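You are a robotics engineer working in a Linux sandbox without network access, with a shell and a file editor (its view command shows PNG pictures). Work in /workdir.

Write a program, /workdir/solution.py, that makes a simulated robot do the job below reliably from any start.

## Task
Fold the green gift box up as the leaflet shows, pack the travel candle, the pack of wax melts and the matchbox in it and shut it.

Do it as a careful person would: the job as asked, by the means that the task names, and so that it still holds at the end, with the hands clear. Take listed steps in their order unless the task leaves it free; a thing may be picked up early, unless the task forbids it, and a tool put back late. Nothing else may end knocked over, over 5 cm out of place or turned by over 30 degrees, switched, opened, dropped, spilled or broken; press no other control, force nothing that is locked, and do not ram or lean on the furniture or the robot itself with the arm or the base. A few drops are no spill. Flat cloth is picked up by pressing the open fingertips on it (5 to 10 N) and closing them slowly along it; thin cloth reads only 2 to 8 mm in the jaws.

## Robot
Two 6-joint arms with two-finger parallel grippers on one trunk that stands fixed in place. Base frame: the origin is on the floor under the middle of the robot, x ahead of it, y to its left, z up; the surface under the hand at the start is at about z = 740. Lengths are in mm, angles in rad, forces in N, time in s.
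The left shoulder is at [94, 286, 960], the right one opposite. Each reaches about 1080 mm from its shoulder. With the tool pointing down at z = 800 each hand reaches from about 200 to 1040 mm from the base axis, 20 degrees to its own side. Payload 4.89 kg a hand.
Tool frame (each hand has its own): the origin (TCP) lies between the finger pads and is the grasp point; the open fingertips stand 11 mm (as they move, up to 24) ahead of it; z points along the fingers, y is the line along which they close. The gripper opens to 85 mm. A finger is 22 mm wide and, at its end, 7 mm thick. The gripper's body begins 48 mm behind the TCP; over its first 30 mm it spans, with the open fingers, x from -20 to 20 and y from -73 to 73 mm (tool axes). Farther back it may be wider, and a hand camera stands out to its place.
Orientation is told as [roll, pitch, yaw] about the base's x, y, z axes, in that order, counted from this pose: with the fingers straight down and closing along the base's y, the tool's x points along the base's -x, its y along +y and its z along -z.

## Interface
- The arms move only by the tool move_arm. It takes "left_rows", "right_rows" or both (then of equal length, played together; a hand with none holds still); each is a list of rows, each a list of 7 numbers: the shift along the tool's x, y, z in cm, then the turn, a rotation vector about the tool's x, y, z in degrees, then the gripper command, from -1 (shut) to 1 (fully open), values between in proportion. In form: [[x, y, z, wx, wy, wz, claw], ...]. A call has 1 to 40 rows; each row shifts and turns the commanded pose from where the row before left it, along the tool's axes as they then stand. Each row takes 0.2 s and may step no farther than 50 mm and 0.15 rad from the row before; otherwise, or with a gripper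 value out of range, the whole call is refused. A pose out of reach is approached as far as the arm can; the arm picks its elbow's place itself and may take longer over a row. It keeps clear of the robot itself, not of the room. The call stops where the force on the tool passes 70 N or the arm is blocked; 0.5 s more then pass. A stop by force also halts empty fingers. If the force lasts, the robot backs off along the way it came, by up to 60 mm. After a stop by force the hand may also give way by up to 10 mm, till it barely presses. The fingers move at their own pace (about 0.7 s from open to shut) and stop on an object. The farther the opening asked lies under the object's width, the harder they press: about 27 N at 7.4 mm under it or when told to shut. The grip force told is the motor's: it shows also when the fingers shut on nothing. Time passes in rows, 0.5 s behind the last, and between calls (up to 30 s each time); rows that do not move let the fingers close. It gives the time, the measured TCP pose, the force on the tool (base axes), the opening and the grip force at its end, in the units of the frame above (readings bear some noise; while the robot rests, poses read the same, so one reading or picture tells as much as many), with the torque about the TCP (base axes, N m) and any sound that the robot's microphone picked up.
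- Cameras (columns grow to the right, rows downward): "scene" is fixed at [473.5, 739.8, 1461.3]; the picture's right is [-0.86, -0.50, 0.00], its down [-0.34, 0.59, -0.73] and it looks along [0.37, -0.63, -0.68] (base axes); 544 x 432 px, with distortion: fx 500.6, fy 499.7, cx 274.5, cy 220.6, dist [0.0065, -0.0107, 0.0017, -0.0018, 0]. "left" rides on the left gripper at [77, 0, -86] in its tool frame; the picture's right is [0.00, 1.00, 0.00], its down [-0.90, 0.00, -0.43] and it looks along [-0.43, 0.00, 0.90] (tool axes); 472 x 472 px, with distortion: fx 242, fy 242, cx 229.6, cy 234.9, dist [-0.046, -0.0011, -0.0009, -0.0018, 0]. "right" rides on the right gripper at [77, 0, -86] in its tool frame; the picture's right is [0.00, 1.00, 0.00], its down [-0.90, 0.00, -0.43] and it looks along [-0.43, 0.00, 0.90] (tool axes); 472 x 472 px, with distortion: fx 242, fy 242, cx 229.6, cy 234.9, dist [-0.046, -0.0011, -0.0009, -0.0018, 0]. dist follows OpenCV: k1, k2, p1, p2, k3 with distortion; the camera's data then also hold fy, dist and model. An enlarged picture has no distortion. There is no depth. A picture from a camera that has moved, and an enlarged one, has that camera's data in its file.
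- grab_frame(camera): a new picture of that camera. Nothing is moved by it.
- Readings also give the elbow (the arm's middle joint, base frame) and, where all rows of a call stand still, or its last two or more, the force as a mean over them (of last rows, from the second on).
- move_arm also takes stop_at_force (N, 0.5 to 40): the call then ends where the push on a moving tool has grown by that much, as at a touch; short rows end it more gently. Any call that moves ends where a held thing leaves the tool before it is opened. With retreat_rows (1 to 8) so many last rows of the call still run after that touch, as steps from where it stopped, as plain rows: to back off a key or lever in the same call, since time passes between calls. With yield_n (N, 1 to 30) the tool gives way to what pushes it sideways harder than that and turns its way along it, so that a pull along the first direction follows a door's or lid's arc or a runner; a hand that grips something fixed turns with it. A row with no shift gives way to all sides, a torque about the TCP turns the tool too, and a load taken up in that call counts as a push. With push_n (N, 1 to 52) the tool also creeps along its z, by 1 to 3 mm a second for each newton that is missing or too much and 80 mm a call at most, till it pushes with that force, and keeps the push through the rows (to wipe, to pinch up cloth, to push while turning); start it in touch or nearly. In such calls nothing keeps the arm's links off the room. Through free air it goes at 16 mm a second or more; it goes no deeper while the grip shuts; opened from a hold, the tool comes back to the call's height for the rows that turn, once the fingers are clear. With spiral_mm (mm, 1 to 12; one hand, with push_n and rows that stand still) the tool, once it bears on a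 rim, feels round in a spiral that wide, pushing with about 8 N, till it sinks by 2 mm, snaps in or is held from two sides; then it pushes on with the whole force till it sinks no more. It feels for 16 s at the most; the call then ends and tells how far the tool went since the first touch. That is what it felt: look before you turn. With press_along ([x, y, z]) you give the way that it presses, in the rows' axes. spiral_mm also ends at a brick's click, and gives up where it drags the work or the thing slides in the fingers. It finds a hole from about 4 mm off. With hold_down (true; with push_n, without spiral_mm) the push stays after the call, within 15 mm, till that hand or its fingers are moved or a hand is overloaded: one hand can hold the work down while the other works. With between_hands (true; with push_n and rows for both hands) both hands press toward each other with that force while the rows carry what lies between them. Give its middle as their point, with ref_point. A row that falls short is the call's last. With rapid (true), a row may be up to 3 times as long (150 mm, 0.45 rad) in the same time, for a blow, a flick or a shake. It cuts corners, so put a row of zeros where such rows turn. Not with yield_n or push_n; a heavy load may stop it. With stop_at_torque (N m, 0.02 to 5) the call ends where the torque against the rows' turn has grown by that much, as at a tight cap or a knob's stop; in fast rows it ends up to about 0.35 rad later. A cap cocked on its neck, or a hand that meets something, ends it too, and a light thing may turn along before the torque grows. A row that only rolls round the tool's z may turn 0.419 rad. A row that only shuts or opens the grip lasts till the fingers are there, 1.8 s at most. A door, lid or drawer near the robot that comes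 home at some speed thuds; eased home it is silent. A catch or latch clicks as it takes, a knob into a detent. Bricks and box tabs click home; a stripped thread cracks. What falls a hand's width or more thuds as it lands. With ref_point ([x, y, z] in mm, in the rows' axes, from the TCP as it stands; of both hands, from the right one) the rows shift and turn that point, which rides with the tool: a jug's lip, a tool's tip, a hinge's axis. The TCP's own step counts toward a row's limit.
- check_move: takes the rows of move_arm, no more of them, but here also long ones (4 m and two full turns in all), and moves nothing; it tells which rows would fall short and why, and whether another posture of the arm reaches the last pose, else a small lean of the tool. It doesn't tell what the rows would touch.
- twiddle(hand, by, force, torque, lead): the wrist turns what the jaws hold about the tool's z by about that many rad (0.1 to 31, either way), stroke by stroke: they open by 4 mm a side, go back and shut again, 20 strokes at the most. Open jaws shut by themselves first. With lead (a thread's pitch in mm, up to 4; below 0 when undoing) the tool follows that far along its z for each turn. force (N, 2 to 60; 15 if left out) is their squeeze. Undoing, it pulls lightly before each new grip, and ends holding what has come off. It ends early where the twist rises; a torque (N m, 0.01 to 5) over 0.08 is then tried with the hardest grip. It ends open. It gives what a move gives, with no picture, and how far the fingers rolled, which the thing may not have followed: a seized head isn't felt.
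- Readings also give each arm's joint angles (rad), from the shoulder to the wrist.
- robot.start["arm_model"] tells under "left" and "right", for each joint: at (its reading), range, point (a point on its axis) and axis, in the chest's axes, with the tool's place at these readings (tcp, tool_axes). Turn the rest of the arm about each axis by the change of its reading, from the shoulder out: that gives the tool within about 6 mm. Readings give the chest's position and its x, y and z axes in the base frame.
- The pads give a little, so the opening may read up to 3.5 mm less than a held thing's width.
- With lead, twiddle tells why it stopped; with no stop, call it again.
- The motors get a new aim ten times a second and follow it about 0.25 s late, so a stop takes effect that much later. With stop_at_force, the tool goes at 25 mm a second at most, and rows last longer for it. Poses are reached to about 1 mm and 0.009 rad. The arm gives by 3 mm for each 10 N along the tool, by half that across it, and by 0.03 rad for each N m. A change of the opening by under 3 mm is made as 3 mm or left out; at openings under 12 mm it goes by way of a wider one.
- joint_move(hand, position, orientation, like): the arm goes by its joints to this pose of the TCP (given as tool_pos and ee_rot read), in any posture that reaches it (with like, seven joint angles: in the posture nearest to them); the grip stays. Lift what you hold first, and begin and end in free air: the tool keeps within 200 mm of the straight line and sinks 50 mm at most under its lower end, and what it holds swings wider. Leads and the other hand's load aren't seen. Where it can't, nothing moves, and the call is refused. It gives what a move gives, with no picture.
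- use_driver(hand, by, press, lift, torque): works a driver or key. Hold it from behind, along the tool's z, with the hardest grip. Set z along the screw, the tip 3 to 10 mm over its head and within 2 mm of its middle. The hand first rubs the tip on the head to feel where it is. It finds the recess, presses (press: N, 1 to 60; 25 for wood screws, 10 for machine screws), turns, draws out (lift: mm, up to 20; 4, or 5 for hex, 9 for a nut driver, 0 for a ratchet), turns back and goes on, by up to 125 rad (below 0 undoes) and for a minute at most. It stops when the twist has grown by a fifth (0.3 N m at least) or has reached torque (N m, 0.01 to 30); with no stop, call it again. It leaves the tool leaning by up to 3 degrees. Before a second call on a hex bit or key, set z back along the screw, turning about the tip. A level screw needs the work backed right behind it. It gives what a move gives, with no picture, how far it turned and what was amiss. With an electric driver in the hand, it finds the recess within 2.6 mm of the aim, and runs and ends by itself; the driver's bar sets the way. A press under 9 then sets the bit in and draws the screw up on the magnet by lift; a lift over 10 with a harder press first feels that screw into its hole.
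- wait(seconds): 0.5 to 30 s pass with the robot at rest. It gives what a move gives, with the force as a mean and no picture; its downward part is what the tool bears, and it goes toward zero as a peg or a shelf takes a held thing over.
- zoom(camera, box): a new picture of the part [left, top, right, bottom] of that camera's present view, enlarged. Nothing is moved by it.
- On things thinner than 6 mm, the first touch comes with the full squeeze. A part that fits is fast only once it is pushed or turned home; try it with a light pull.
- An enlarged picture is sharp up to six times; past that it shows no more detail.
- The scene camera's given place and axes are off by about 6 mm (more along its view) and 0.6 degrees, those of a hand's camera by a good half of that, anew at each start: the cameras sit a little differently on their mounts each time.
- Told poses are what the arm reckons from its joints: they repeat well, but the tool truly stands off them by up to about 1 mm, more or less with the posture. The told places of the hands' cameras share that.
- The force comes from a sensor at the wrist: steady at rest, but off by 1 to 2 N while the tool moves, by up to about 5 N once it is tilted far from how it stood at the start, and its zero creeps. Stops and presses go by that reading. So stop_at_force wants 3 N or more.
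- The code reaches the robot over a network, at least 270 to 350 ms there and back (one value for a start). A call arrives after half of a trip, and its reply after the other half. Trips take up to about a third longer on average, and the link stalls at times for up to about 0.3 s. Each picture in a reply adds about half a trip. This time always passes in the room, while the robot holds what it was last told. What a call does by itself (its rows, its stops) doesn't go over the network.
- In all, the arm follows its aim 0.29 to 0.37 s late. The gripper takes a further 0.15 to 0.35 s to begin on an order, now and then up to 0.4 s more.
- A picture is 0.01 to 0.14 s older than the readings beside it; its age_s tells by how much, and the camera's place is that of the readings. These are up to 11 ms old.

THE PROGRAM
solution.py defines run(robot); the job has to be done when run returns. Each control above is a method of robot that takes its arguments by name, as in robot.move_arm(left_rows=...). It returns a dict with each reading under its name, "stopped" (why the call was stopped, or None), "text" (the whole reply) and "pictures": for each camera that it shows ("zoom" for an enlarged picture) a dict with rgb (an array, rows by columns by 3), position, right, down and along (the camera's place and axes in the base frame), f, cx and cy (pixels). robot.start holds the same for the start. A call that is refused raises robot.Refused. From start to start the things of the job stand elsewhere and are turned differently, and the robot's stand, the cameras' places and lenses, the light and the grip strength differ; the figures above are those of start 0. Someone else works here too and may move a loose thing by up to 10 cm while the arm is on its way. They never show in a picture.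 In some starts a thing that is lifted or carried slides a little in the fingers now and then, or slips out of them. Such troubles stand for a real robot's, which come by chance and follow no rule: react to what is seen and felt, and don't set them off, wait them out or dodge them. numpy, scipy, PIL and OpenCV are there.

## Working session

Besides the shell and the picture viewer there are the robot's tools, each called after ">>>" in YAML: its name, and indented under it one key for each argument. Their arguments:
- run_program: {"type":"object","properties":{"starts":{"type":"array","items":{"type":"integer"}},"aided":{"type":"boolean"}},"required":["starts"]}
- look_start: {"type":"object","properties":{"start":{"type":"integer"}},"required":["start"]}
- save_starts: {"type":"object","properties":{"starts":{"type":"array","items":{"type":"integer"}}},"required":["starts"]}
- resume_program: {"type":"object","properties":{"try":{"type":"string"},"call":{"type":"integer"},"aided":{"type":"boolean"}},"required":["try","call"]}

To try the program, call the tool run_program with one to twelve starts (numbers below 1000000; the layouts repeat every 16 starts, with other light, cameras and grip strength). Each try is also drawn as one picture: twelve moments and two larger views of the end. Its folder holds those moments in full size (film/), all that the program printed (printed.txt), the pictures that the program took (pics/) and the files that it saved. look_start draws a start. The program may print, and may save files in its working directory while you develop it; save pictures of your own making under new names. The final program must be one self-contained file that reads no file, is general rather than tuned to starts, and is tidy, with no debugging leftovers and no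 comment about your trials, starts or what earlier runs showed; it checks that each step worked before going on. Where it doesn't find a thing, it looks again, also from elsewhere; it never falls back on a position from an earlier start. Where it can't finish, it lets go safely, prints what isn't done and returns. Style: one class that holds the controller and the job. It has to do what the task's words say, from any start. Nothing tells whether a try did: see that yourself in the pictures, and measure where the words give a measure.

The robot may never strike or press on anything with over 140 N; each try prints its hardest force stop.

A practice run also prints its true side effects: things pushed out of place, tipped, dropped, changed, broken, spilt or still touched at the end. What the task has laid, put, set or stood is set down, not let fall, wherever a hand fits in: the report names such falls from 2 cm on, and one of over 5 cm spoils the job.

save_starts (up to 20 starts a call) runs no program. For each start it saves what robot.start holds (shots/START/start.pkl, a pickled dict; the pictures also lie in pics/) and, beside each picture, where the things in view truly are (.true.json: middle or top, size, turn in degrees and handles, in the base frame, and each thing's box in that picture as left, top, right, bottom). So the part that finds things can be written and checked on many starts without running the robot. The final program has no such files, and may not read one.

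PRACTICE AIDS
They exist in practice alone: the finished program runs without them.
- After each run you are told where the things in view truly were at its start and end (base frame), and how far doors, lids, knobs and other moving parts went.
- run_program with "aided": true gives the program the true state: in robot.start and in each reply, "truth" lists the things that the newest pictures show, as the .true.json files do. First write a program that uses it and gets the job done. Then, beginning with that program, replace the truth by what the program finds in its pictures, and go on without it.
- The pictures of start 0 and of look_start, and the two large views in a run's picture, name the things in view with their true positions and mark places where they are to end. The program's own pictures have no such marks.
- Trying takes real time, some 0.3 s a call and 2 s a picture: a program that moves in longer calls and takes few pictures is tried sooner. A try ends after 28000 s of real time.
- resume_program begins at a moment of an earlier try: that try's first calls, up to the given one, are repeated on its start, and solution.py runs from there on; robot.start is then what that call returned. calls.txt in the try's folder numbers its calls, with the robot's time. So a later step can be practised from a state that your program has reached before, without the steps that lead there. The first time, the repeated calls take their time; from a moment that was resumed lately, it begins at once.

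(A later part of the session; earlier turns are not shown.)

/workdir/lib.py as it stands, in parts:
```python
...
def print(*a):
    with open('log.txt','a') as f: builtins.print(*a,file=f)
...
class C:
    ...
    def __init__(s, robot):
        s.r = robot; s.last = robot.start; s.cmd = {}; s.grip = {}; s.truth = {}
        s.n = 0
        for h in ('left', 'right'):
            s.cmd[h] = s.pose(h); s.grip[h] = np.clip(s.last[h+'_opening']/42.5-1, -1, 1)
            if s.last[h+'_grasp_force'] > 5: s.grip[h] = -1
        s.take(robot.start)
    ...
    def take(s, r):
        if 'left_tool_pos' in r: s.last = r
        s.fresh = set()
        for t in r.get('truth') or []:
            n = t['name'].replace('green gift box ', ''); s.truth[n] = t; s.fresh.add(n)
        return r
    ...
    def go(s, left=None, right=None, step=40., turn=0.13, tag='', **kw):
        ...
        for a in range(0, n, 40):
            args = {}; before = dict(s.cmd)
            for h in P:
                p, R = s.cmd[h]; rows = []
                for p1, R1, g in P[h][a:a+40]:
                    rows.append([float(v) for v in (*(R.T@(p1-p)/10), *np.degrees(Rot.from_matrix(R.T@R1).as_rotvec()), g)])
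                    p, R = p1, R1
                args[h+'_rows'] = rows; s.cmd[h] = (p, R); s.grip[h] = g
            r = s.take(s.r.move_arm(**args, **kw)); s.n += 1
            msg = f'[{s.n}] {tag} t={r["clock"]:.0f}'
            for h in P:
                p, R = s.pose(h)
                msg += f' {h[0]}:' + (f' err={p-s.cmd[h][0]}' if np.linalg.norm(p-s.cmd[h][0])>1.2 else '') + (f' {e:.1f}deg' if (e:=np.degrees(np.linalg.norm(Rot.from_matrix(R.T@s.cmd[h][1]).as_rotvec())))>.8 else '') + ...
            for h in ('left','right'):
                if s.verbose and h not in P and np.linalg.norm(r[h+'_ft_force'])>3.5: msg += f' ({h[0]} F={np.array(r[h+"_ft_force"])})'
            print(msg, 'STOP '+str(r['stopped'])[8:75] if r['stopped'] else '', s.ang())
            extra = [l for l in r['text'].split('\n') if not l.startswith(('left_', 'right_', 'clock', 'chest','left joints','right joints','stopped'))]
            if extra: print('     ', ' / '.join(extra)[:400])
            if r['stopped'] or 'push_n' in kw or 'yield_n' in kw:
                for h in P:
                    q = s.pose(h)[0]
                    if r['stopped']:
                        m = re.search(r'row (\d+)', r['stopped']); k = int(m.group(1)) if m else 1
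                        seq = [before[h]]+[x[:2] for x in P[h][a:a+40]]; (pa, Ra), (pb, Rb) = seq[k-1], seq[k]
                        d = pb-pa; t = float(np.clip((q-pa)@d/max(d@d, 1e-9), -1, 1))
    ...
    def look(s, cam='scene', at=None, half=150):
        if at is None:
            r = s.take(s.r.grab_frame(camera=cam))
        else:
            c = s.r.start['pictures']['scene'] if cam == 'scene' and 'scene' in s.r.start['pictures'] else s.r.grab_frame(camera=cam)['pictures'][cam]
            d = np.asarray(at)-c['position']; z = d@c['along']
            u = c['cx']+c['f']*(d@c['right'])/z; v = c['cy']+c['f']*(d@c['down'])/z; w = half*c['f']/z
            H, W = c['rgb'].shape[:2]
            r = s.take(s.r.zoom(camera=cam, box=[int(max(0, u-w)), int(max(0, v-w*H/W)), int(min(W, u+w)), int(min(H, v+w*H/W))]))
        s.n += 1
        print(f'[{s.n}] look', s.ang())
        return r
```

View /tmp/a.png

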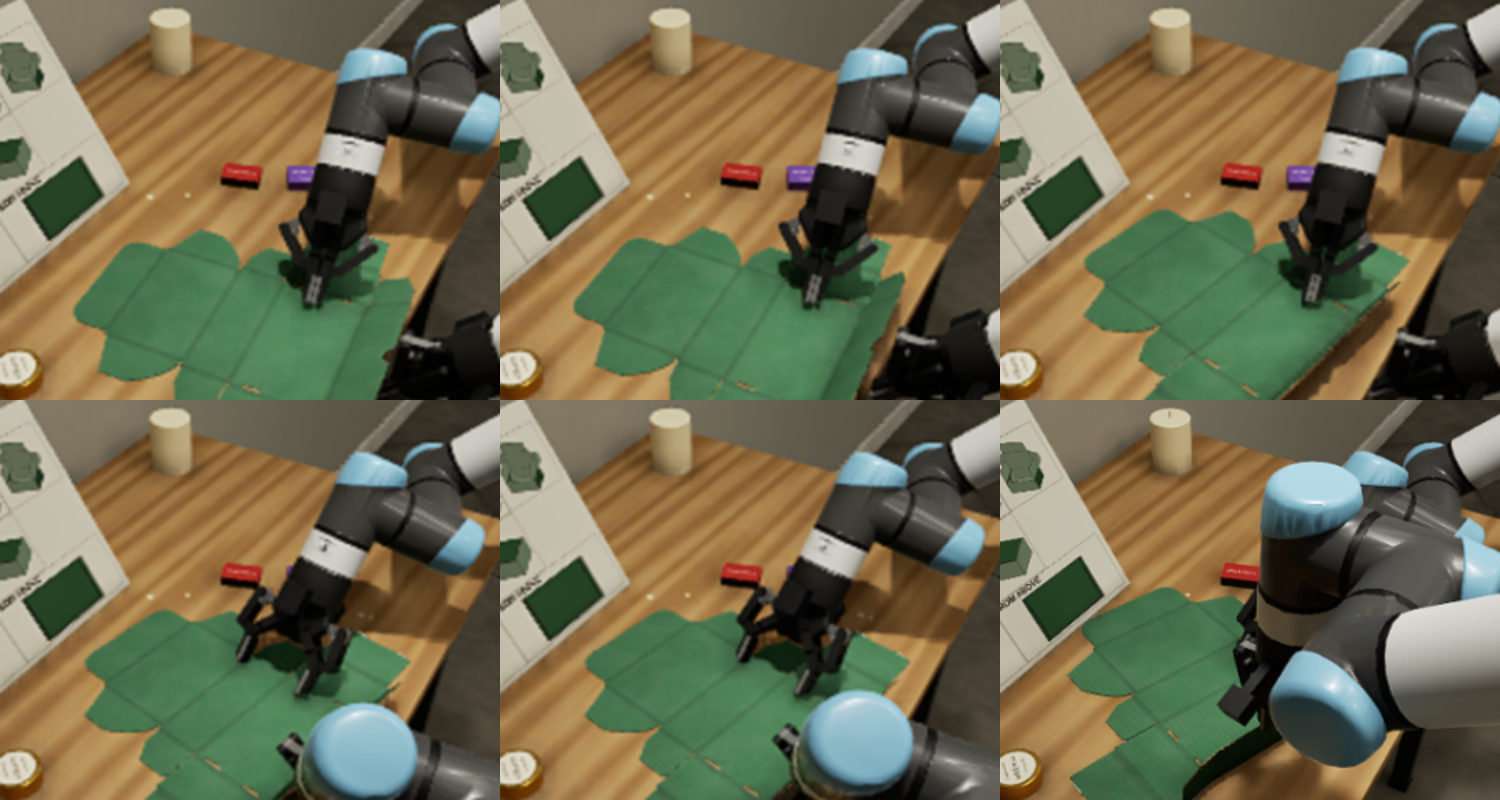

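```bash
cd /workdir
cat > job.py <<'EOF'
"""Folds a roll-end gift box from its flat blank, packs three things in it and shuts it."""
import re

import cv2
import numpy as np
from scipy.spatial.transform import Rotation

HANDS = ("left", "right")
SIDE = {"left": -1, "right": 1}
OTHER = {"left": "right", "right": "left"}
TOOL_DOWN = np.diag([-1.0, 1.0, -1.0])
UP = np.array([0.0, 0.0, 1.0])

# The box, in its own frame: origin under the middle of its floor, x to the right, y towards the lid.
CARD = 1.5
HALF_X, HALF_Y, WALL = 90.7, 53.6, 60.0
EAR_X, WING_X, LID, TUCK = 88.4, 82.5, 104.5, 54.0


def vec(*values):
    return np.array(values, float)


def unit(v):
    return np.asarray(v, float) / np.linalg.norm(v)


def sin(degrees):
    return np.sin(np.radians(degrees))


def cos(degrees):
    return np.cos(np.radians(degrees))


def turn(axis, degrees):
    return Rotation.from_rotvec(unit(axis) * np.radians(degrees)).as_matrix()


def rigid(position=(0, 0, 0), axes=np.eye(3)):
    pose = np.eye(4)
    pose[:3, :3], pose[:3, 3] = axes, position
    return pose


def flat(x, y, z, heading):
    return rigid((x, y, z), turn(UP, heading))


def hinge(point, axis, degrees):
    """The motion that turns space about a line."""
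    axes = turn(axis, degrees)
    return rigid(np.asarray(point, float) - axes @ point, axes)


def carry(pose, points):
    return np.asarray(points, float) @ pose[:3, :3].T + pose[:3, 3]


def shifted(pose, by):
    return rigid(by) @ pose


def heading_of(pose):
    return np.degrees(np.arctan2(pose[1, 0], pose[0, 0]))


def wrap(degrees):
    return (degrees + 180) % 360 - 180


def turn_between(a, b):
    return Rotation.from_matrix(a[:3, :3].T @ b[:3, :3]).as_rotvec()


def blend(a, b, share):
    return rigid(a[:3, 3] + share * (b[:3, 3] - a[:3, 3]),
                 a[:3, :3] @ Rotation.from_rotvec(share * turn_between(a, b)).as_matrix())


def tip_ahead(opening):
    """How far the fingertips stand ahead of the tool's origin."""
    return np.interp(opening, [0, 20, 40, 60, 85], [24, 24, 22.2, 18.6, 11])


def tool(tip, along, camera, opening=0.0, finger=None):
    """The tool pose that points along `along`, camera to the side of `camera`, with `tip` between the
    fingertips or, given `finger`, at the inner edge of the fingertip that lies on that side."""
    z = unit(along)
    x = unit(np.asarray(camera, float) - z * (z @ camera))
    y = np.cross(z, x)
    origin = np.asarray(tip, float) - tip_ahead(opening) * z
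    if finger is not None:
        origin = origin - np.sign(y @ finger) * y * opening / 2
    return rigid(origin, np.column_stack([x, y, z]))


class Trouble(Exception):
    """A step did not work."""


class GiftBoxJob:
    def __init__(self, robot):
        self.robot = robot
        self.now = robot.start
        self.model = robot.start["arm_model"]
        self.chest = rigid(robot.start["chest position"], np.array(robot.start["chest axes"]).T)
        self.aim = {hand: self.pose(hand) for hand in HANDS}
        self.jaw = {hand: min(85.0, self.now[hand + "_opening"]) for hand in HANDS}
        self.table_z = 740.0
        self.box = None

    # ------------------------------------------------------------------ arms

    def pose(self, hand):
        axes = Rotation.from_euler("xyz", self.now[hand + "_ee_rot"]).as_matrix() @ TOOL_DOWN
        return rigid(self.now[hand + "_tool_pos"], axes)

    def joints(self, hand):
        return np.array(self.now[hand + "_joint angles"], float)

    def force(self, hand):
        return np.array(self.now[hand + "_ft_force"], float)

    def forward(self, hand, joints):
        """The tool pose, and a point and the direction of each joint's axis."""
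        model = self.model[hand]
        motion, points, axes = self.chest, [], []
        for point, axis, change in zip(model["point"], model["axis"], joints - model["at"]):
            points.append(carry(motion, point))
            axes.append(motion[:3, :3] @ axis)
            if any(axis):
                spin = cv2.Rodrigues(unit(axis) * change)[0]
                motion = motion @ rigid(point - spin @ point, spin)
        return motion @ rigid(model["tcp"], np.array(model["tool_axes"]).T), np.array(points), np.array(axes)

    def inverse(self, hand, pose, seed=None):
        """Joint angles for a pose, in the arm's usual posture or next to `seed`; None if it is out of reach."""
        model = self.model[hand]
        low, high = np.array(model["range"]).T
        joints = np.array(model["at"] if seed is None else seed, float)
        if seed is None:
            away = pose[:3, 3] - 200 * pose[:3, 2] - carry(self.chest, model["point"][0])
            joints[:6] = SIDE[hand] * np.arctan2(away[1], away[0]) - 0.2, 0.5, 0, 1.6, 2.1, 1.57
            at, _, axes = self.forward(hand, joints)
            roll = np.arctan2(np.cross(at[:3, 0], pose[:3, 0]) @ axes[6],
                              at[:3, 0] @ pose[:3, 0] - (pose[:3, 0] @ axes[6]) * (at[:3, 0] @ axes[6]))
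            joints[6] += roll
        for _ in range(40):
            at, points, axes = self.forward(hand, joints)
            miss = np.r_[pose[:3, 3] - at[:3, 3], 300 * cv2.Rodrigues(pose[:3, :3] @ at[:3, :3].T)[0].ravel()]
            if np.linalg.norm(miss) < 0.5:
                if seed is None:
                    joints[6] = np.radians(wrap(np.degrees(joints[6])))
                inside = (joints >= low - 1e-3) & (joints <= high + 1e-3)
                return joints if inside.all() and joints[3] > 0.2 else None
            rates = np.vstack([np.cross(axes, at[:3, 3] - points).T, 300 * axes.T])
            step = rates.T @ np.linalg.solve(rates @ rates.T + 25 * np.eye(6), miss)
            joints = joints + step * min(1.0, 0.4 / np.abs(step).max())
            joints[3] = max(joints[3], 0.05)
        return None

    # ------------------------------------------------------------------ moving

    def move(self, paths, step=30.0, twist=0.12, free=False, **options):
        """Plays paths, {hand: [pose or (pose, opening), ...]}, together. A pose of None stands still for a row.
        Returns why the robot stopped early, or None."""
        paths = {hand: [p if isinstance(p, tuple) else (p, None) for p in path] for hand, path in paths.items()}
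        rows = {hand: [(self.aim[hand], self.jaw[hand])] for hand in paths}
        for index in range(max(map(len, paths.values()))):
            legs, count = {}, 1
            for hand, path in paths.items():
                start, jaw = rows[hand][-1]
                goal, opening = path[index] if index < len(path) else (None, None)
                goal = start if goal is None else goal
                legs[hand] = start, goal, jaw, jaw if opening is None else opening
                need = max(np.linalg.norm(goal[:3, 3] - start[:3, 3]) / step,
                           np.linalg.norm(turn_between(start, goal)) / twist)
                count = max(count, int(np.ceil(need - 1e-6)))
            for hand, (start, goal, jaw, opening) in legs.items():
                rows[hand] += [(blend(start, goal, k / count), jaw + (opening - jaw) * k / count)
                               for k in range(1, count + 1)]
        for first in range(0, len(next(iter(rows.values()))) - 1, 40):
            stopped = self.send({hand: part[first:first + 41] for hand, part in rows.items()}, options)
            if stopped:
                return stopped
        if free:
            for hand in paths:
                at = self.pose(hand)
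                far = np.linalg.norm(at[:3, 3] - self.aim[hand][:3, 3]) > 1.6
                self.aim[hand] = blend(self.aim[hand], at, 1.0 if far else 0.3)
        return None

    def send(self, rows, options):
        arguments = {}
        for hand, part in rows.items():
            arguments[hand + "_rows"] = [
                [*map(float, a[:3, :3].T @ (b[:3, 3] - a[:3, 3]) / 10), *map(float, np.degrees(turn_between(a, b))),
                 float(np.clip(opening / 42.5 - 1, -1, 1))] for (a, _), (b, opening) in zip(part, part[1:])]
        self.now = self.robot.move_arm(**arguments, **options)
        stopped = self.now["stopped"]
        for hand, part in rows.items():
            self.aim[hand], self.jaw[hand] = part[-1]
            if stopped:
                row = re.search(r"row (\d+)", stopped)
                row = min(int(row.group(1)), len(part) - 1) if row else 1
                a, b = part[row - 1][0], part[row][0]
                line, at = b[:3, 3] - a[:3, 3], self.pose(hand)
                share = (at[:3, 3] - a[:3, 3]) @ line / max(line @ line, 1e-9)
                on_line = "row's line" in stopped and line @ line > 0.01
                self.aim[hand] = rigid(a[:3, 3] + share * line, a[:3, :3]) if on_line else at
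                self.jaw[hand] = part[row][1]
            elif "push_n" in options:
                self.aim[hand] = rigid(self.pose(hand)[:3, 3], self.aim[hand][:3, :3])
        return stopped

    def go(self, hand, *path, **options):
        return self.move({hand: list(path)}, **options)

    def set_jaw(self, hand, opening):
        self.go(hand, (None, opening), None, None)

    def lift(self, hand, by, **options):
        return self.go(hand, shifted(self.aim[hand], by * UP if np.isscalar(by) else by), **options)

    def travel(self, hand, goal, opening=None, height=190.0):
        """Goes up to `height` over the table, across by the joints, and down to the goal."""
        def raised(pose):
            return shifted(pose, UP * max(0.0, self.table_z + height - pose[2, 3]))
        path = [raised(self.aim[hand])]
        start, end = self.inverse(hand, path[0], self.joints(hand)), self.inverse(hand, raised(goal))
        if end is None:
            raise Trouble("a place is out of reach")
        start = self.joints(hand) if start is None else start
        count = int(np.abs(end - start).max() / 0.3) + 1
        for k in range(1, count):
            path.append((raised(self.forward(hand, start + (end - start) * k / count)[0]), opening))
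        self.go(hand, *path, (raised(goal), opening), goal, step=48, twist=0.14, free=True)

    def press(self, hand, newtons, *path, **options):
        """Presses down on what lies under the fingertips, along a path if one is given."""
        down = self.aim[hand][:3, :3].T @ -UP
        return self.go(hand, *(path or [None] * 3), push_n=newtons, press_along=down.tolist(), **options)

    def let_go(self, hand, by=30.0):
        self.lift(hand, by, free=True)

    def wait(self, seconds):
        self.now = self.robot.wait(seconds=seconds)
EOF
cat > dev.py <<'EOF'
import builtins, pickle, sys, os
from job import *
np.set_printoptions(precision=1, suppress=True, linewidth=200)
def log(*a):
    with open('log.txt', 'a') as f: builtins.print(*a, file=f)
SHORT={'front wall':'F','back wall':'B','lid':'LID','tuck flap':'TUCK'}
for s in ('left','right'):
    for n,k in (('front ear','fe'),('back ear','be'),('outer wall','o'),('wall top','t'),('inner wall','i'),('lid wing','w')): SHORT[f'{s} {n}']=s[0].upper()+k
class Spy:
    """wraps the robot: logs calls, keeps the truth"""
    def __init__(s, robot):
        s._r = robot; s.Refused = robot.Refused; s.start = dict(robot.start); s.truth = {}; s.n = 0; s.shown = {}; s.job = None
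        base = pickle.load(open('/workdir/shots/%d/start.pkl' % int(os.environ.get('START', 0)), 'rb')) if 'arm_model' not in s.start or 'left_tool_pos' not in s.start else {}
        for k, v in base.items(): s.start.setdefault(k, v)
        s.take(robot.start)
    def take(s, r):
        s.fresh = set()
        for t in r.get('truth') or []:
            n = t['name'].replace('green gift box ', ''); n = SHORT.get(n, n); s.truth[n] = t; s.fresh.add(n)
    def state(s, everything=False):
        out = []
        for n in sorted(s.fresh):
            t = s.truth[n]
            if 'now' in t:
                if abs(t['now']-s.shown.get(n, 0)) > 1.5 or (everything and abs(t['now']) > 1): out.append(f"{n}={t['now']:.0f}"); s.shown[n] = t['now']
            elif 'centre' in t:
                v = np.array([*t['centre'], t['yaw'], t.get('tilt', 0)])
                if np.abs(v-s.shown.get(n, 1e9)).max() > 1.5: out.append(f"{n.split()[-1]}@"+','.join(f'{x:.0f}' for x in v)); s.shown[n] = v
        return ' '.join(out)
    def __getattr__(s, name):
        f = getattr(s._r, name)
        def call(**kw):
            r = f(**kw); s.n += 1; s.take(r)
            fr = sys._getframe(1); names = []
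            while fr and len(names) < 12: names.append(fr.f_code.co_name); fr = fr.f_back
            who = [n for n in names if n not in ('send', 'move', 'go', 'call', '<lambda>', '<dictcomp>', '<listcomp>')][:2]
            msg = f"[{s.n}] {'<'.join(who)}"
            for h in HANDS:
                if h+'_rows' in kw:
                    F = np.array(r[h+'_ft_force']); msg += f' {h[0].upper()}'
                    if np.linalg.norm(F) > 4: msg += f' F={F}'
                    if r[h+'_grasp_force'] > 3 and r[h+'_opening'] > .2: msg += f" o={r[h+'_opening']}"
            if r.get('stopped'): msg += ' STOP '+r['stopped'][8:70]
            extra = [l for l in r['text'].split('\n') if not l.startswith(('left_', 'right_', 'clock', 'chest', 'left joints', 'right joints', 'stopped', 'stops so'))]
            if extra and name in ('move_arm', 'wait'): msg += ' !'+' / '.join(extra)[:160]
            st = s.state()
            if st or len(msg.split()) > 3 or getattr(s, 'loud', False): log(msg, st)
            return r
        return call
class Dev(GiftBoxJob):
    def __init__(s, robot):
        super().__init__(Spy(robot)); s.spy = s.robot; s.cam = None
        for h in HANDS:
            if s.now[h+'_grasp_force'] > 5: s.jaw[h] = 0.
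    def true_box(s):
        T = s.spy.truth; b = T['green gift box']; c = np.array(b['centre']); yaw = b['yaw']
        return flat(c[0], c[1], s.table_z, yaw)
    def peek(s, at=None, half=170, cam='scene'):
        if cam == 'scene':
            if s.cam is None: s.cam = s.robot.grab_frame(camera='scene')['pictures']['scene']
            c = s.cam
        else: c = s.robot.grab_frame(camera=cam)['pictures'][cam]
        at = carry(s.box, vec(0, 20, 50) if at is None else at)
        d = at-c['position']; z = d@c['along']
        u = c['cx']+c['f']*(d@c['right'])/z; v = c['cy']+c['f']*(d@c['down'])/z; w = half*c['f']/z
        H, W = c['rgb'].shape[:2]
        s.robot.zoom(camera=cam, box=[int(max(0, u-w)), int(max(0, v-w*H/W)), int(min(W, u+w)), int(min(H, v+w*H/W))])
        log('   state', s.spy.state(True))
    def send(s, rows, options):
        r = super().send(rows, options)
        for h, part in rows.items():
            e = s.pose(h)[:3, 3]-s.aim[h][:3, 3]; a = np.degrees(np.linalg.norm(turn_between(s.pose(h), s.aim[h])))
            if np.linalg.norm(e) > 3 or a > 1.5: log(f'    {h} off by {e} {a:.1f}deg')
        return r
EOF
cat > /tmp/t.py <<'EOF'
import sys; sys.path.insert(0,'/workdir')
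from job import *
import pickle,time
class R: start=pickle.load(open('/workdir/shots/0/start.pkl','rb'))
j=GiftBoxJob(R)
np.set_printoptions(precision=3,suppress=True)
print(j.forward('right',np.array([0.375, 1.072, 0.0, 1.065, 2.274, 0.984, -1.326]))[0][:3,3],[734.4, 134.4, 768.1])
print(j.forward('left',np.array([-0.218, 0.616, 0.0, 1.791, 2.407, 1.576, -0.044]))[0][:3,3],[683.5, 422.0, 774.3])
P=rigid([734.4, 134.4, 768.1],Rotation.from_euler('xyz',[-0.003, -0.6, 1.745]).as_matrix()@TOOL_DOWN)
t=time.time(); print(j.inverse('right',P),time.time()-t)
print(j.inverse('left',rigid([683.5, 422.0, 774.3],turn(UP,10)@TOOL_DOWN)))
print(j.inverse('left',rigid([683.5, 0.0, 774.3],turn(UP,0)@TOOL_DOWN)),j.inverse('right',rigid([683.5, 0.0, 774.3],turn(UP,0)@TOOL_DOWN)))
EOF
python3 /tmp/t.py
```

```text
[734.661 133.423 767.242] [734.4, 134.4, 768.1]
[682.615 421.674 774.058] [683.5, 422.0, 774.3]
[ 0.377  1.071  0.     1.066  2.276  0.985 -1.326] 0.0013546943664550781
[-0.22   0.617  0.     1.79   2.407  1.571 -0.045]
[0.413 0.848 0.    1.334 2.182 1.571 0.414] [0.414 0.848 0.    1.333 2.182 1.571 0.414]
```

```bash
cd /workdir && ls && cat job.py && cat dev.py && cat lg
```

```text
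__pycache__
dev.py
job.py
lg
lib.py
pics
runs
shots
solution.py
start0
"""Folds a roll-end gift box from its flat blank, packs three things in it and shuts it."""
import re

import cv2
import numpy as np
from scipy.spatial.transform import Rotation

HANDS = ("left", "right")
SIDE = {"left": -1, "right": 1}
OTHER = {"left": "right", "right": "left"}
TOOL_DOWN = np.diag([-1.0, 1.0, -1.0])
UP = np.array([0.0, 0.0, 1.0])

# The box, in its own frame: origin under the middle of its floor, x to the right, y towards the lid.
CARD = 1.5
HALF_X, HALF_Y, WALL = 90.7, 53.6, 60.0
EAR_X, WING_X, LID, TUCK = 88.4, 82.5, 104.5, 54.0


def vec(*values):
    return np.array(values, float)


def unit(v):
    return np.asarray(v, float) / np.linalg.norm(v)


def sin(degrees):
    return np.sin(np.radians(degrees))


def cos(degrees):
    return np.cos(np.radians(degrees))


def turn(axis, degrees):
    return Rotation.from_rotvec(unit(axis) * np.radians(degrees)).as_matrix()


def rigid(position=(0, 0, 0), axes=np.eye(3)):
    pose = np.eye(4)
    pose[:3, :3], pose[:3, 3] = axes, position
    return pose


def flat(x, y, z, heading):
    return rigid((x, y, z), turn(UP, heading))


def hinge(point, axis, degrees):
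    """The motion that turns space about a line."""
    axes = turn(axis, degrees)
    return rigid(np.asarray(point, float) - axes @ point, axes)


def carry(pose, points):
    return np.asarray(points, float) @ pose[:3, :3].T + pose[:3, 3]


def shifted(pose, by):
    return rigid(by) @ pose


def heading_of(pose):
    return np.degrees(np.arctan2(pose[1, 0], pose[0, 0]))


def wrap(degrees):
    return (degrees + 180) % 360 - 180


def turn_between(a, b):
    return Rotation.from_matrix(a[:3, :3].T @ b[:3, :3]).as_rotvec()


def blend(a, b, share):
    return rigid(a[:3, 3] + share * (b[:3, 3] - a[:3, 3]),
                 a[:3, :3] @ Rotation.from_rotvec(share * turn_between(a, b)).as_matrix())


def tip_ahead(opening):
    """How far the fingertips stand ahead of the tool's origin."""
    return np.interp(opening, [0, 20, 40, 60, 85], [24, 24, 22.2, 18.6, 11])


def tool(tip, along, camera, opening=0.0, finger=None):
    """The tool pose that points along `along`, camera to the side of `camera`, with `tip` between the
    fingertips or, given `finger`, at the inner edge of the fingertip that lies on that side."""
    z = unit(along)
    x = unit(np.asarray(camera, float) - z * (z @ camera))
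    y = np.cross(z, x)
    origin = np.asarray(tip, float) - tip_ahead(opening) * z
    if finger is not None:
        origin = origin - np.sign(y @ finger) * y * opening / 2
    return rigid(origin, np.column_stack([x, y, z]))


class Trouble(Exception):
    """A step did not work."""


class GiftBoxJob:
    def __init__(self, robot):
        self.robot = robot
        self.now = robot.start
        self.model = robot.start["arm_model"]
        self.chest = rigid(robot.start["chest position"], np.array(robot.start["chest axes"]).T)
        self.aim = {hand: self.pose(hand) for hand in HANDS}
        self.jaw = {hand: min(85.0, self.now[hand + "_opening"]) for hand in HANDS}
        self.table_z = 740.0
        self.box = None

    # ------------------------------------------------------------------ arms

    def pose(self, hand):
        axes = Rotation.from_euler("xyz", self.now[hand + "_ee_rot"]).as_matrix() @ TOOL_DOWN
        return rigid(self.now[hand + "_tool_pos"], axes)

    def joints(self, hand):
        return np.array(self.now[hand + "_joint angles"], float)

    def force(self, hand):
        return np.array(self.now[hand + "_ft_force"], float)

    def forward(self, hand, joints):
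        """The tool pose, and a point and the direction of each joint's axis."""
        model = self.model[hand]
        motion, points, axes = self.chest, [], []
        for point, axis, change in zip(model["point"], model["axis"], joints - model["at"]):
            points.append(carry(motion, point))
            axes.append(motion[:3, :3] @ axis)
            if any(axis):
                spin = cv2.Rodrigues(unit(axis) * change)[0]
                motion = motion @ rigid(point - spin @ point, spin)
        return motion @ rigid(model["tcp"], np.array(model["tool_axes"]).T), np.array(points), np.array(axes)

    def inverse(self, hand, pose, seed=None):
        """Joint angles for a pose, in the arm's usual posture or next to `seed`; None if it is out of reach."""
        model = self.model[hand]
        low, high = np.array(model["range"]).T
        joints = np.array(model["at"] if seed is None else seed, float)
        if seed is None:
            away = pose[:3, 3] - 200 * pose[:3, 2] - carry(self.chest, model["point"][0])
            joints[:6] = SIDE[hand] * np.arctan2(away[1], away[0]) - 0.2, 0.5, 0, 1.6, 2.1, 1.57
            at, _, axes = self.forward(hand, joints)
            roll = np.arctan2(np.cross(at[:3, 0], pose[:3, 0]) @ axes[6],
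                              at[:3, 0] @ pose[:3, 0] - (pose[:3, 0] @ axes[6]) * (at[:3, 0] @ axes[6]))
            joints[6] += roll
        for _ in range(40):
            at, points, axes = self.forward(hand, joints)
            miss = np.r_[pose[:3, 3] - at[:3, 3], 300 * cv2.Rodrigues(pose[:3, :3] @ at[:3, :3].T)[0].ravel()]
            if np.linalg.norm(miss) < 0.5:
                if seed is None:
                    joints[6] = np.radians(wrap(np.degrees(joints[6])))
                inside = (joints >= low - 1e-3) & (joints <= high + 1e-3)
                return joints if inside.all() and joints[3] > 0.2 else None
            rates = np.vstack([np.cross(axes, at[:3, 3] - points).T, 300 * axes.T])
            step = rates.T @ np.linalg.solve(rates @ rates.T + 25 * np.eye(6), miss)
            joints = joints + step * min(1.0, 0.4 / np.abs(step).max())
            joints[3] = max(joints[3], 0.05)
        return None

    # ------------------------------------------------------------------ moving

    def move(self, paths, step=30.0, twist=0.12, free=False, **options):
        """Plays paths, {hand: [pose or (pose, opening), ...]}, together. A pose of None stands still for a row.
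        Returns why the robot stopped early, or None."""
        paths = {hand: [p if isinstance(p, tuple) else (p, None) for p in path] for hand, path in paths.items()}
        rows = {hand: [(self.aim[hand], self.jaw[hand])] for hand in paths}
        for index in range(max(map(len, paths.values()))):
            legs, count = {}, 1
            for hand, path in paths.items():
                start, jaw = rows[hand][-1]
                goal, opening = path[index] if index < len(path) else (None, None)
                goal = start if goal is None else goal
                legs[hand] = start, goal, jaw, jaw if opening is None else opening
                need = max(np.linalg.norm(goal[:3, 3] - start[:3, 3]) / step,
                           np.linalg.norm(turn_between(start, goal)) / twist)
                count = max(count, int(np.ceil(need - 1e-6)))
            for hand, (start, goal, jaw, opening) in legs.items():
                rows[hand] += [(blend(start, goal, k / count), jaw + (opening - jaw) * k / count)
                               for k in range(1, count + 1)]
        for first in range(0, len(next(iter(rows.values()))) - 1, 40):
            stopped = self.send({hand: part[first:first + 41] for hand, part in rows.items()}, options)
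            if stopped:
                return stopped
        if free:
            for hand in paths:
                at = self.pose(hand)
                far = np.linalg.norm(at[:3, 3] - self.aim[hand][:3, 3]) > 1.6
                self.aim[hand] = blend(self.aim[hand], at, 1.0 if far else 0.3)
        return None

    def send(self, rows, options):
        arguments = {}
        for hand, part in rows.items():
            arguments[hand + "_rows"] = [
                [*map(float, a[:3, :3].T @ (b[:3, 3] - a[:3, 3]) / 10), *map(float, np.degrees(turn_between(a, b))),
                 float(np.clip(opening / 42.5 - 1, -1, 1))] for (a, _), (b, opening) in zip(part, part[1:])]
        self.now = self.robot.move_arm(**arguments, **options)
        stopped = self.now["stopped"]
        for hand, part in rows.items():
            self.aim[hand], self.jaw[hand] = part[-1]
            if stopped:
                row = re.search(r"row (\d+)", stopped)
                row = min(int(row.group(1)), len(part) - 1) if row else 1
                a, b = part[row - 1][0], part[row][0]
                line, at = b[:3, 3] - a[:3, 3], self.pose(hand)
                share = (at[:3, 3] - a[:3, 3]) @ line / max(line @ line, 1e-9)
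                on_line = "row's line" in stopped and line @ line > 0.01
                self.aim[hand] = rigid(a[:3, 3] + share * line, a[:3, :3]) if on_line else at
                self.jaw[hand] = part[row][1]
            elif "push_n" in options:
                self.aim[hand] = rigid(self.pose(hand)[:3, 3], self.aim[hand][:3, :3])
        return stopped

    def go(self, hand, *path, **options):
        return self.move({hand: list(path)}, **options)

    def set_jaw(self, hand, opening):
        self.go(hand, (None, opening), None, None)

    def lift(self, hand, by, **options):
        return self.go(hand, shifted(self.aim[hand], by * UP if np.isscalar(by) else by), **options)

    def travel(self, hand, goal, opening=None, height=190.0):
        """Goes up to `height` over the table, across by the joints, and down to the goal."""
        def raised(pose):
            return shifted(pose, UP * max(0.0, self.table_z + height - pose[2, 3]))
        path = [raised(self.aim[hand])]
        start, end = self.inverse(hand, path[0], self.joints(hand)), self.inverse(hand, raised(goal))
        if end is None:
            raise Trouble("a place is out of reach")
        start = self.joints(hand) if start is None else start
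        count = int(np.abs(end - start).max() / 0.3) + 1
        for k in range(1, count):
            path.append((raised(self.forward(hand, start + (end - start) * k / count)[0]), opening))
        self.go(hand, *path, (raised(goal), opening), goal, step=48, twist=0.14, free=True)

    def press(self, hand, newtons, *path, **options):
        """Presses down on what lies under the fingertips, along a path if one is given."""
        down = self.aim[hand][:3, :3].T @ -UP
        return self.go(hand, *(path or [None] * 3), push_n=newtons, press_along=down.tolist(), **options)

    def let_go(self, hand, by=30.0):
        self.lift(hand, by, free=True)

    def wait(self, seconds):
        self.now = self.robot.wait(seconds=seconds)
import builtins, pickle, sys, os
from job import *
np.set_printoptions(precision=1, suppress=True, linewidth=200)
def log(*a):
    with open('log.txt', 'a') as f: builtins.print(*a, file=f)
SHORT={'front wall':'F','back wall':'B','lid':'LID','tuck flap':'TUCK'}
for s in ('left','right'):
    for n,k in (('front ear','fe'),('back ear','be'),('outer wall','o'),('wall top','t'),('inner wall','i'),('lid wing','w')): SHORT[f'{s} {n}']=s[0].upper()+k
class Spy:
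    """wraps the robot: logs calls, keeps the truth"""
    def __init__(s, robot):
        s._r = robot; s.Refused = robot.Refused; s.start = dict(robot.start); s.truth = {}; s.n = 0; s.shown = {}; s.job = None
        base = pickle.load(open('/workdir/shots/%d/start.pkl' % int(os.environ.get('START', 0)), 'rb')) if 'arm_model' not in s.start or 'left_tool_pos' not in s.start else {}
        for k, v in base.items(): s.start.setdefault(k, v)
        s.take(robot.start)
    def take(s, r):
        s.fresh = set()
        for t in r.get('truth') or []:
            n = t['name'].replace('green gift box ', ''); n = SHORT.get(n, n); s.truth[n] = t; s.fresh.add(n)
    def state(s, everything=False):
        out = []
        for n in sorted(s.fresh):
            t = s.truth[n]
            if 'now' in t:
                if abs(t['now']-s.shown.get(n, 0)) > 1.5 or (everything and abs(t['now']) > 1): out.append(f"{n}={t['now']:.0f}"); s.shown[n] = t['now']
            elif 'centre' in t:
                v = np.array([*t['centre'], t['yaw'], t.get('tilt', 0)])
                if np.abs(v-s.shown.get(n, 1e9)).max() > 1.5: out.append(f"{n.split()[-1]}@"+','.join(f'{x:.0f}' for x in v)); s.shown[n] = v
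        return ' '.join(out)
    def __getattr__(s, name):
        f = getattr(s._r, name)
        def call(**kw):
            r = f(**kw); s.n += 1; s.take(r)
            fr = sys._getframe(1); names = []
            while fr and len(names) < 12: names.append(fr.f_code.co_name); fr = fr.f_back
            who = [n for n in names if n not in ('send', 'move', 'go', 'call', '<lambda>', '<dictcomp>', '<listcomp>')][:2]
            msg = f"[{s.n}] {'<'.join(who)}"
            for h in HANDS:
                if h+'_rows' in kw:
                    F = np.array(r[h+'_ft_force']); msg += f' {h[0].upper()}'
                    if np.linalg.norm(F) > 4: msg += f' F={F}'
                    if r[h+'_grasp_force'] > 3 and r[h+'_opening'] > .2: msg += f" o={r[h+'_opening']}"
            if r.get('stopped'): msg += ' STOP '+r['stopped'][8:70]
            extra = [l for l in r['text'].split('\n') if not l.startswith(('left_', 'right_', 'clock', 'chest', 'left joints', 'right joints', 'stopped', 'stops so'))]
            if extra and name in ('move_arm', 'wait'): msg += ' !'+' / '.join(extra)[:160]
            st = s.state()
            if st or len(msg.split()) > 3 or getattr(s, 'loud', False): log(msg, st)
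            return r
        return call
class Dev(GiftBoxJob):
    def __init__(s, robot):
        super().__init__(Spy(robot)); s.spy = s.robot; s.cam = None
        for h in HANDS:
            if s.now[h+'_grasp_force'] > 5: s.jaw[h] = 0.
    def true_box(s):
        T = s.spy.truth; b = T['green gift box']; c = np.array(b['centre']); yaw = b['yaw']
        return flat(c[0], c[1], s.table_z, yaw)
    def peek(s, at=None, half=170, cam='scene'):
        if cam == 'scene':
            if s.cam is None: s.cam = s.robot.grab_frame(camera='scene')['pictures']['scene']
            c = s.cam
        else: c = s.robot.grab_frame(camera=cam)['pictures'][cam]
        at = carry(s.box, vec(0, 20, 50) if at is None else at)
        d = at-c['position']; z = d@c['along']
        u = c['cx']+c['f']*(d@c['right'])/z; v = c['cy']+c['f']*(d@c['down'])/z; w = half*c['f']/z
        H, W = c['rgb'].shape[:2]
        s.robot.zoom(camera=cam, box=[int(max(0, u-w)), int(max(0, v-w*H/W)), int(min(W, u+w)), int(min(H, v+w*H/W))])
        log('   state', s.spy.state(True))
    def send(s, rows, options):
        r = super().send(rows, options)
        for h, part in rows.items():
            e = s.pose(h)[:3, 3]-s.aim[h][:3, 3]; a = np.degrees(np.linalg.norm(turn_between(s.pose(h), s.aim[h])))
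            if np.linalg.norm(e) > 3 or a > 1.5: log(f'    {h} off by {e} {a:.1f}deg')
        return r
#!/bin/bash
d=$(ls -d /workdir/runs/* | tail -1); echo $d; cat $d/log.txt | tail -${1:-200}
```

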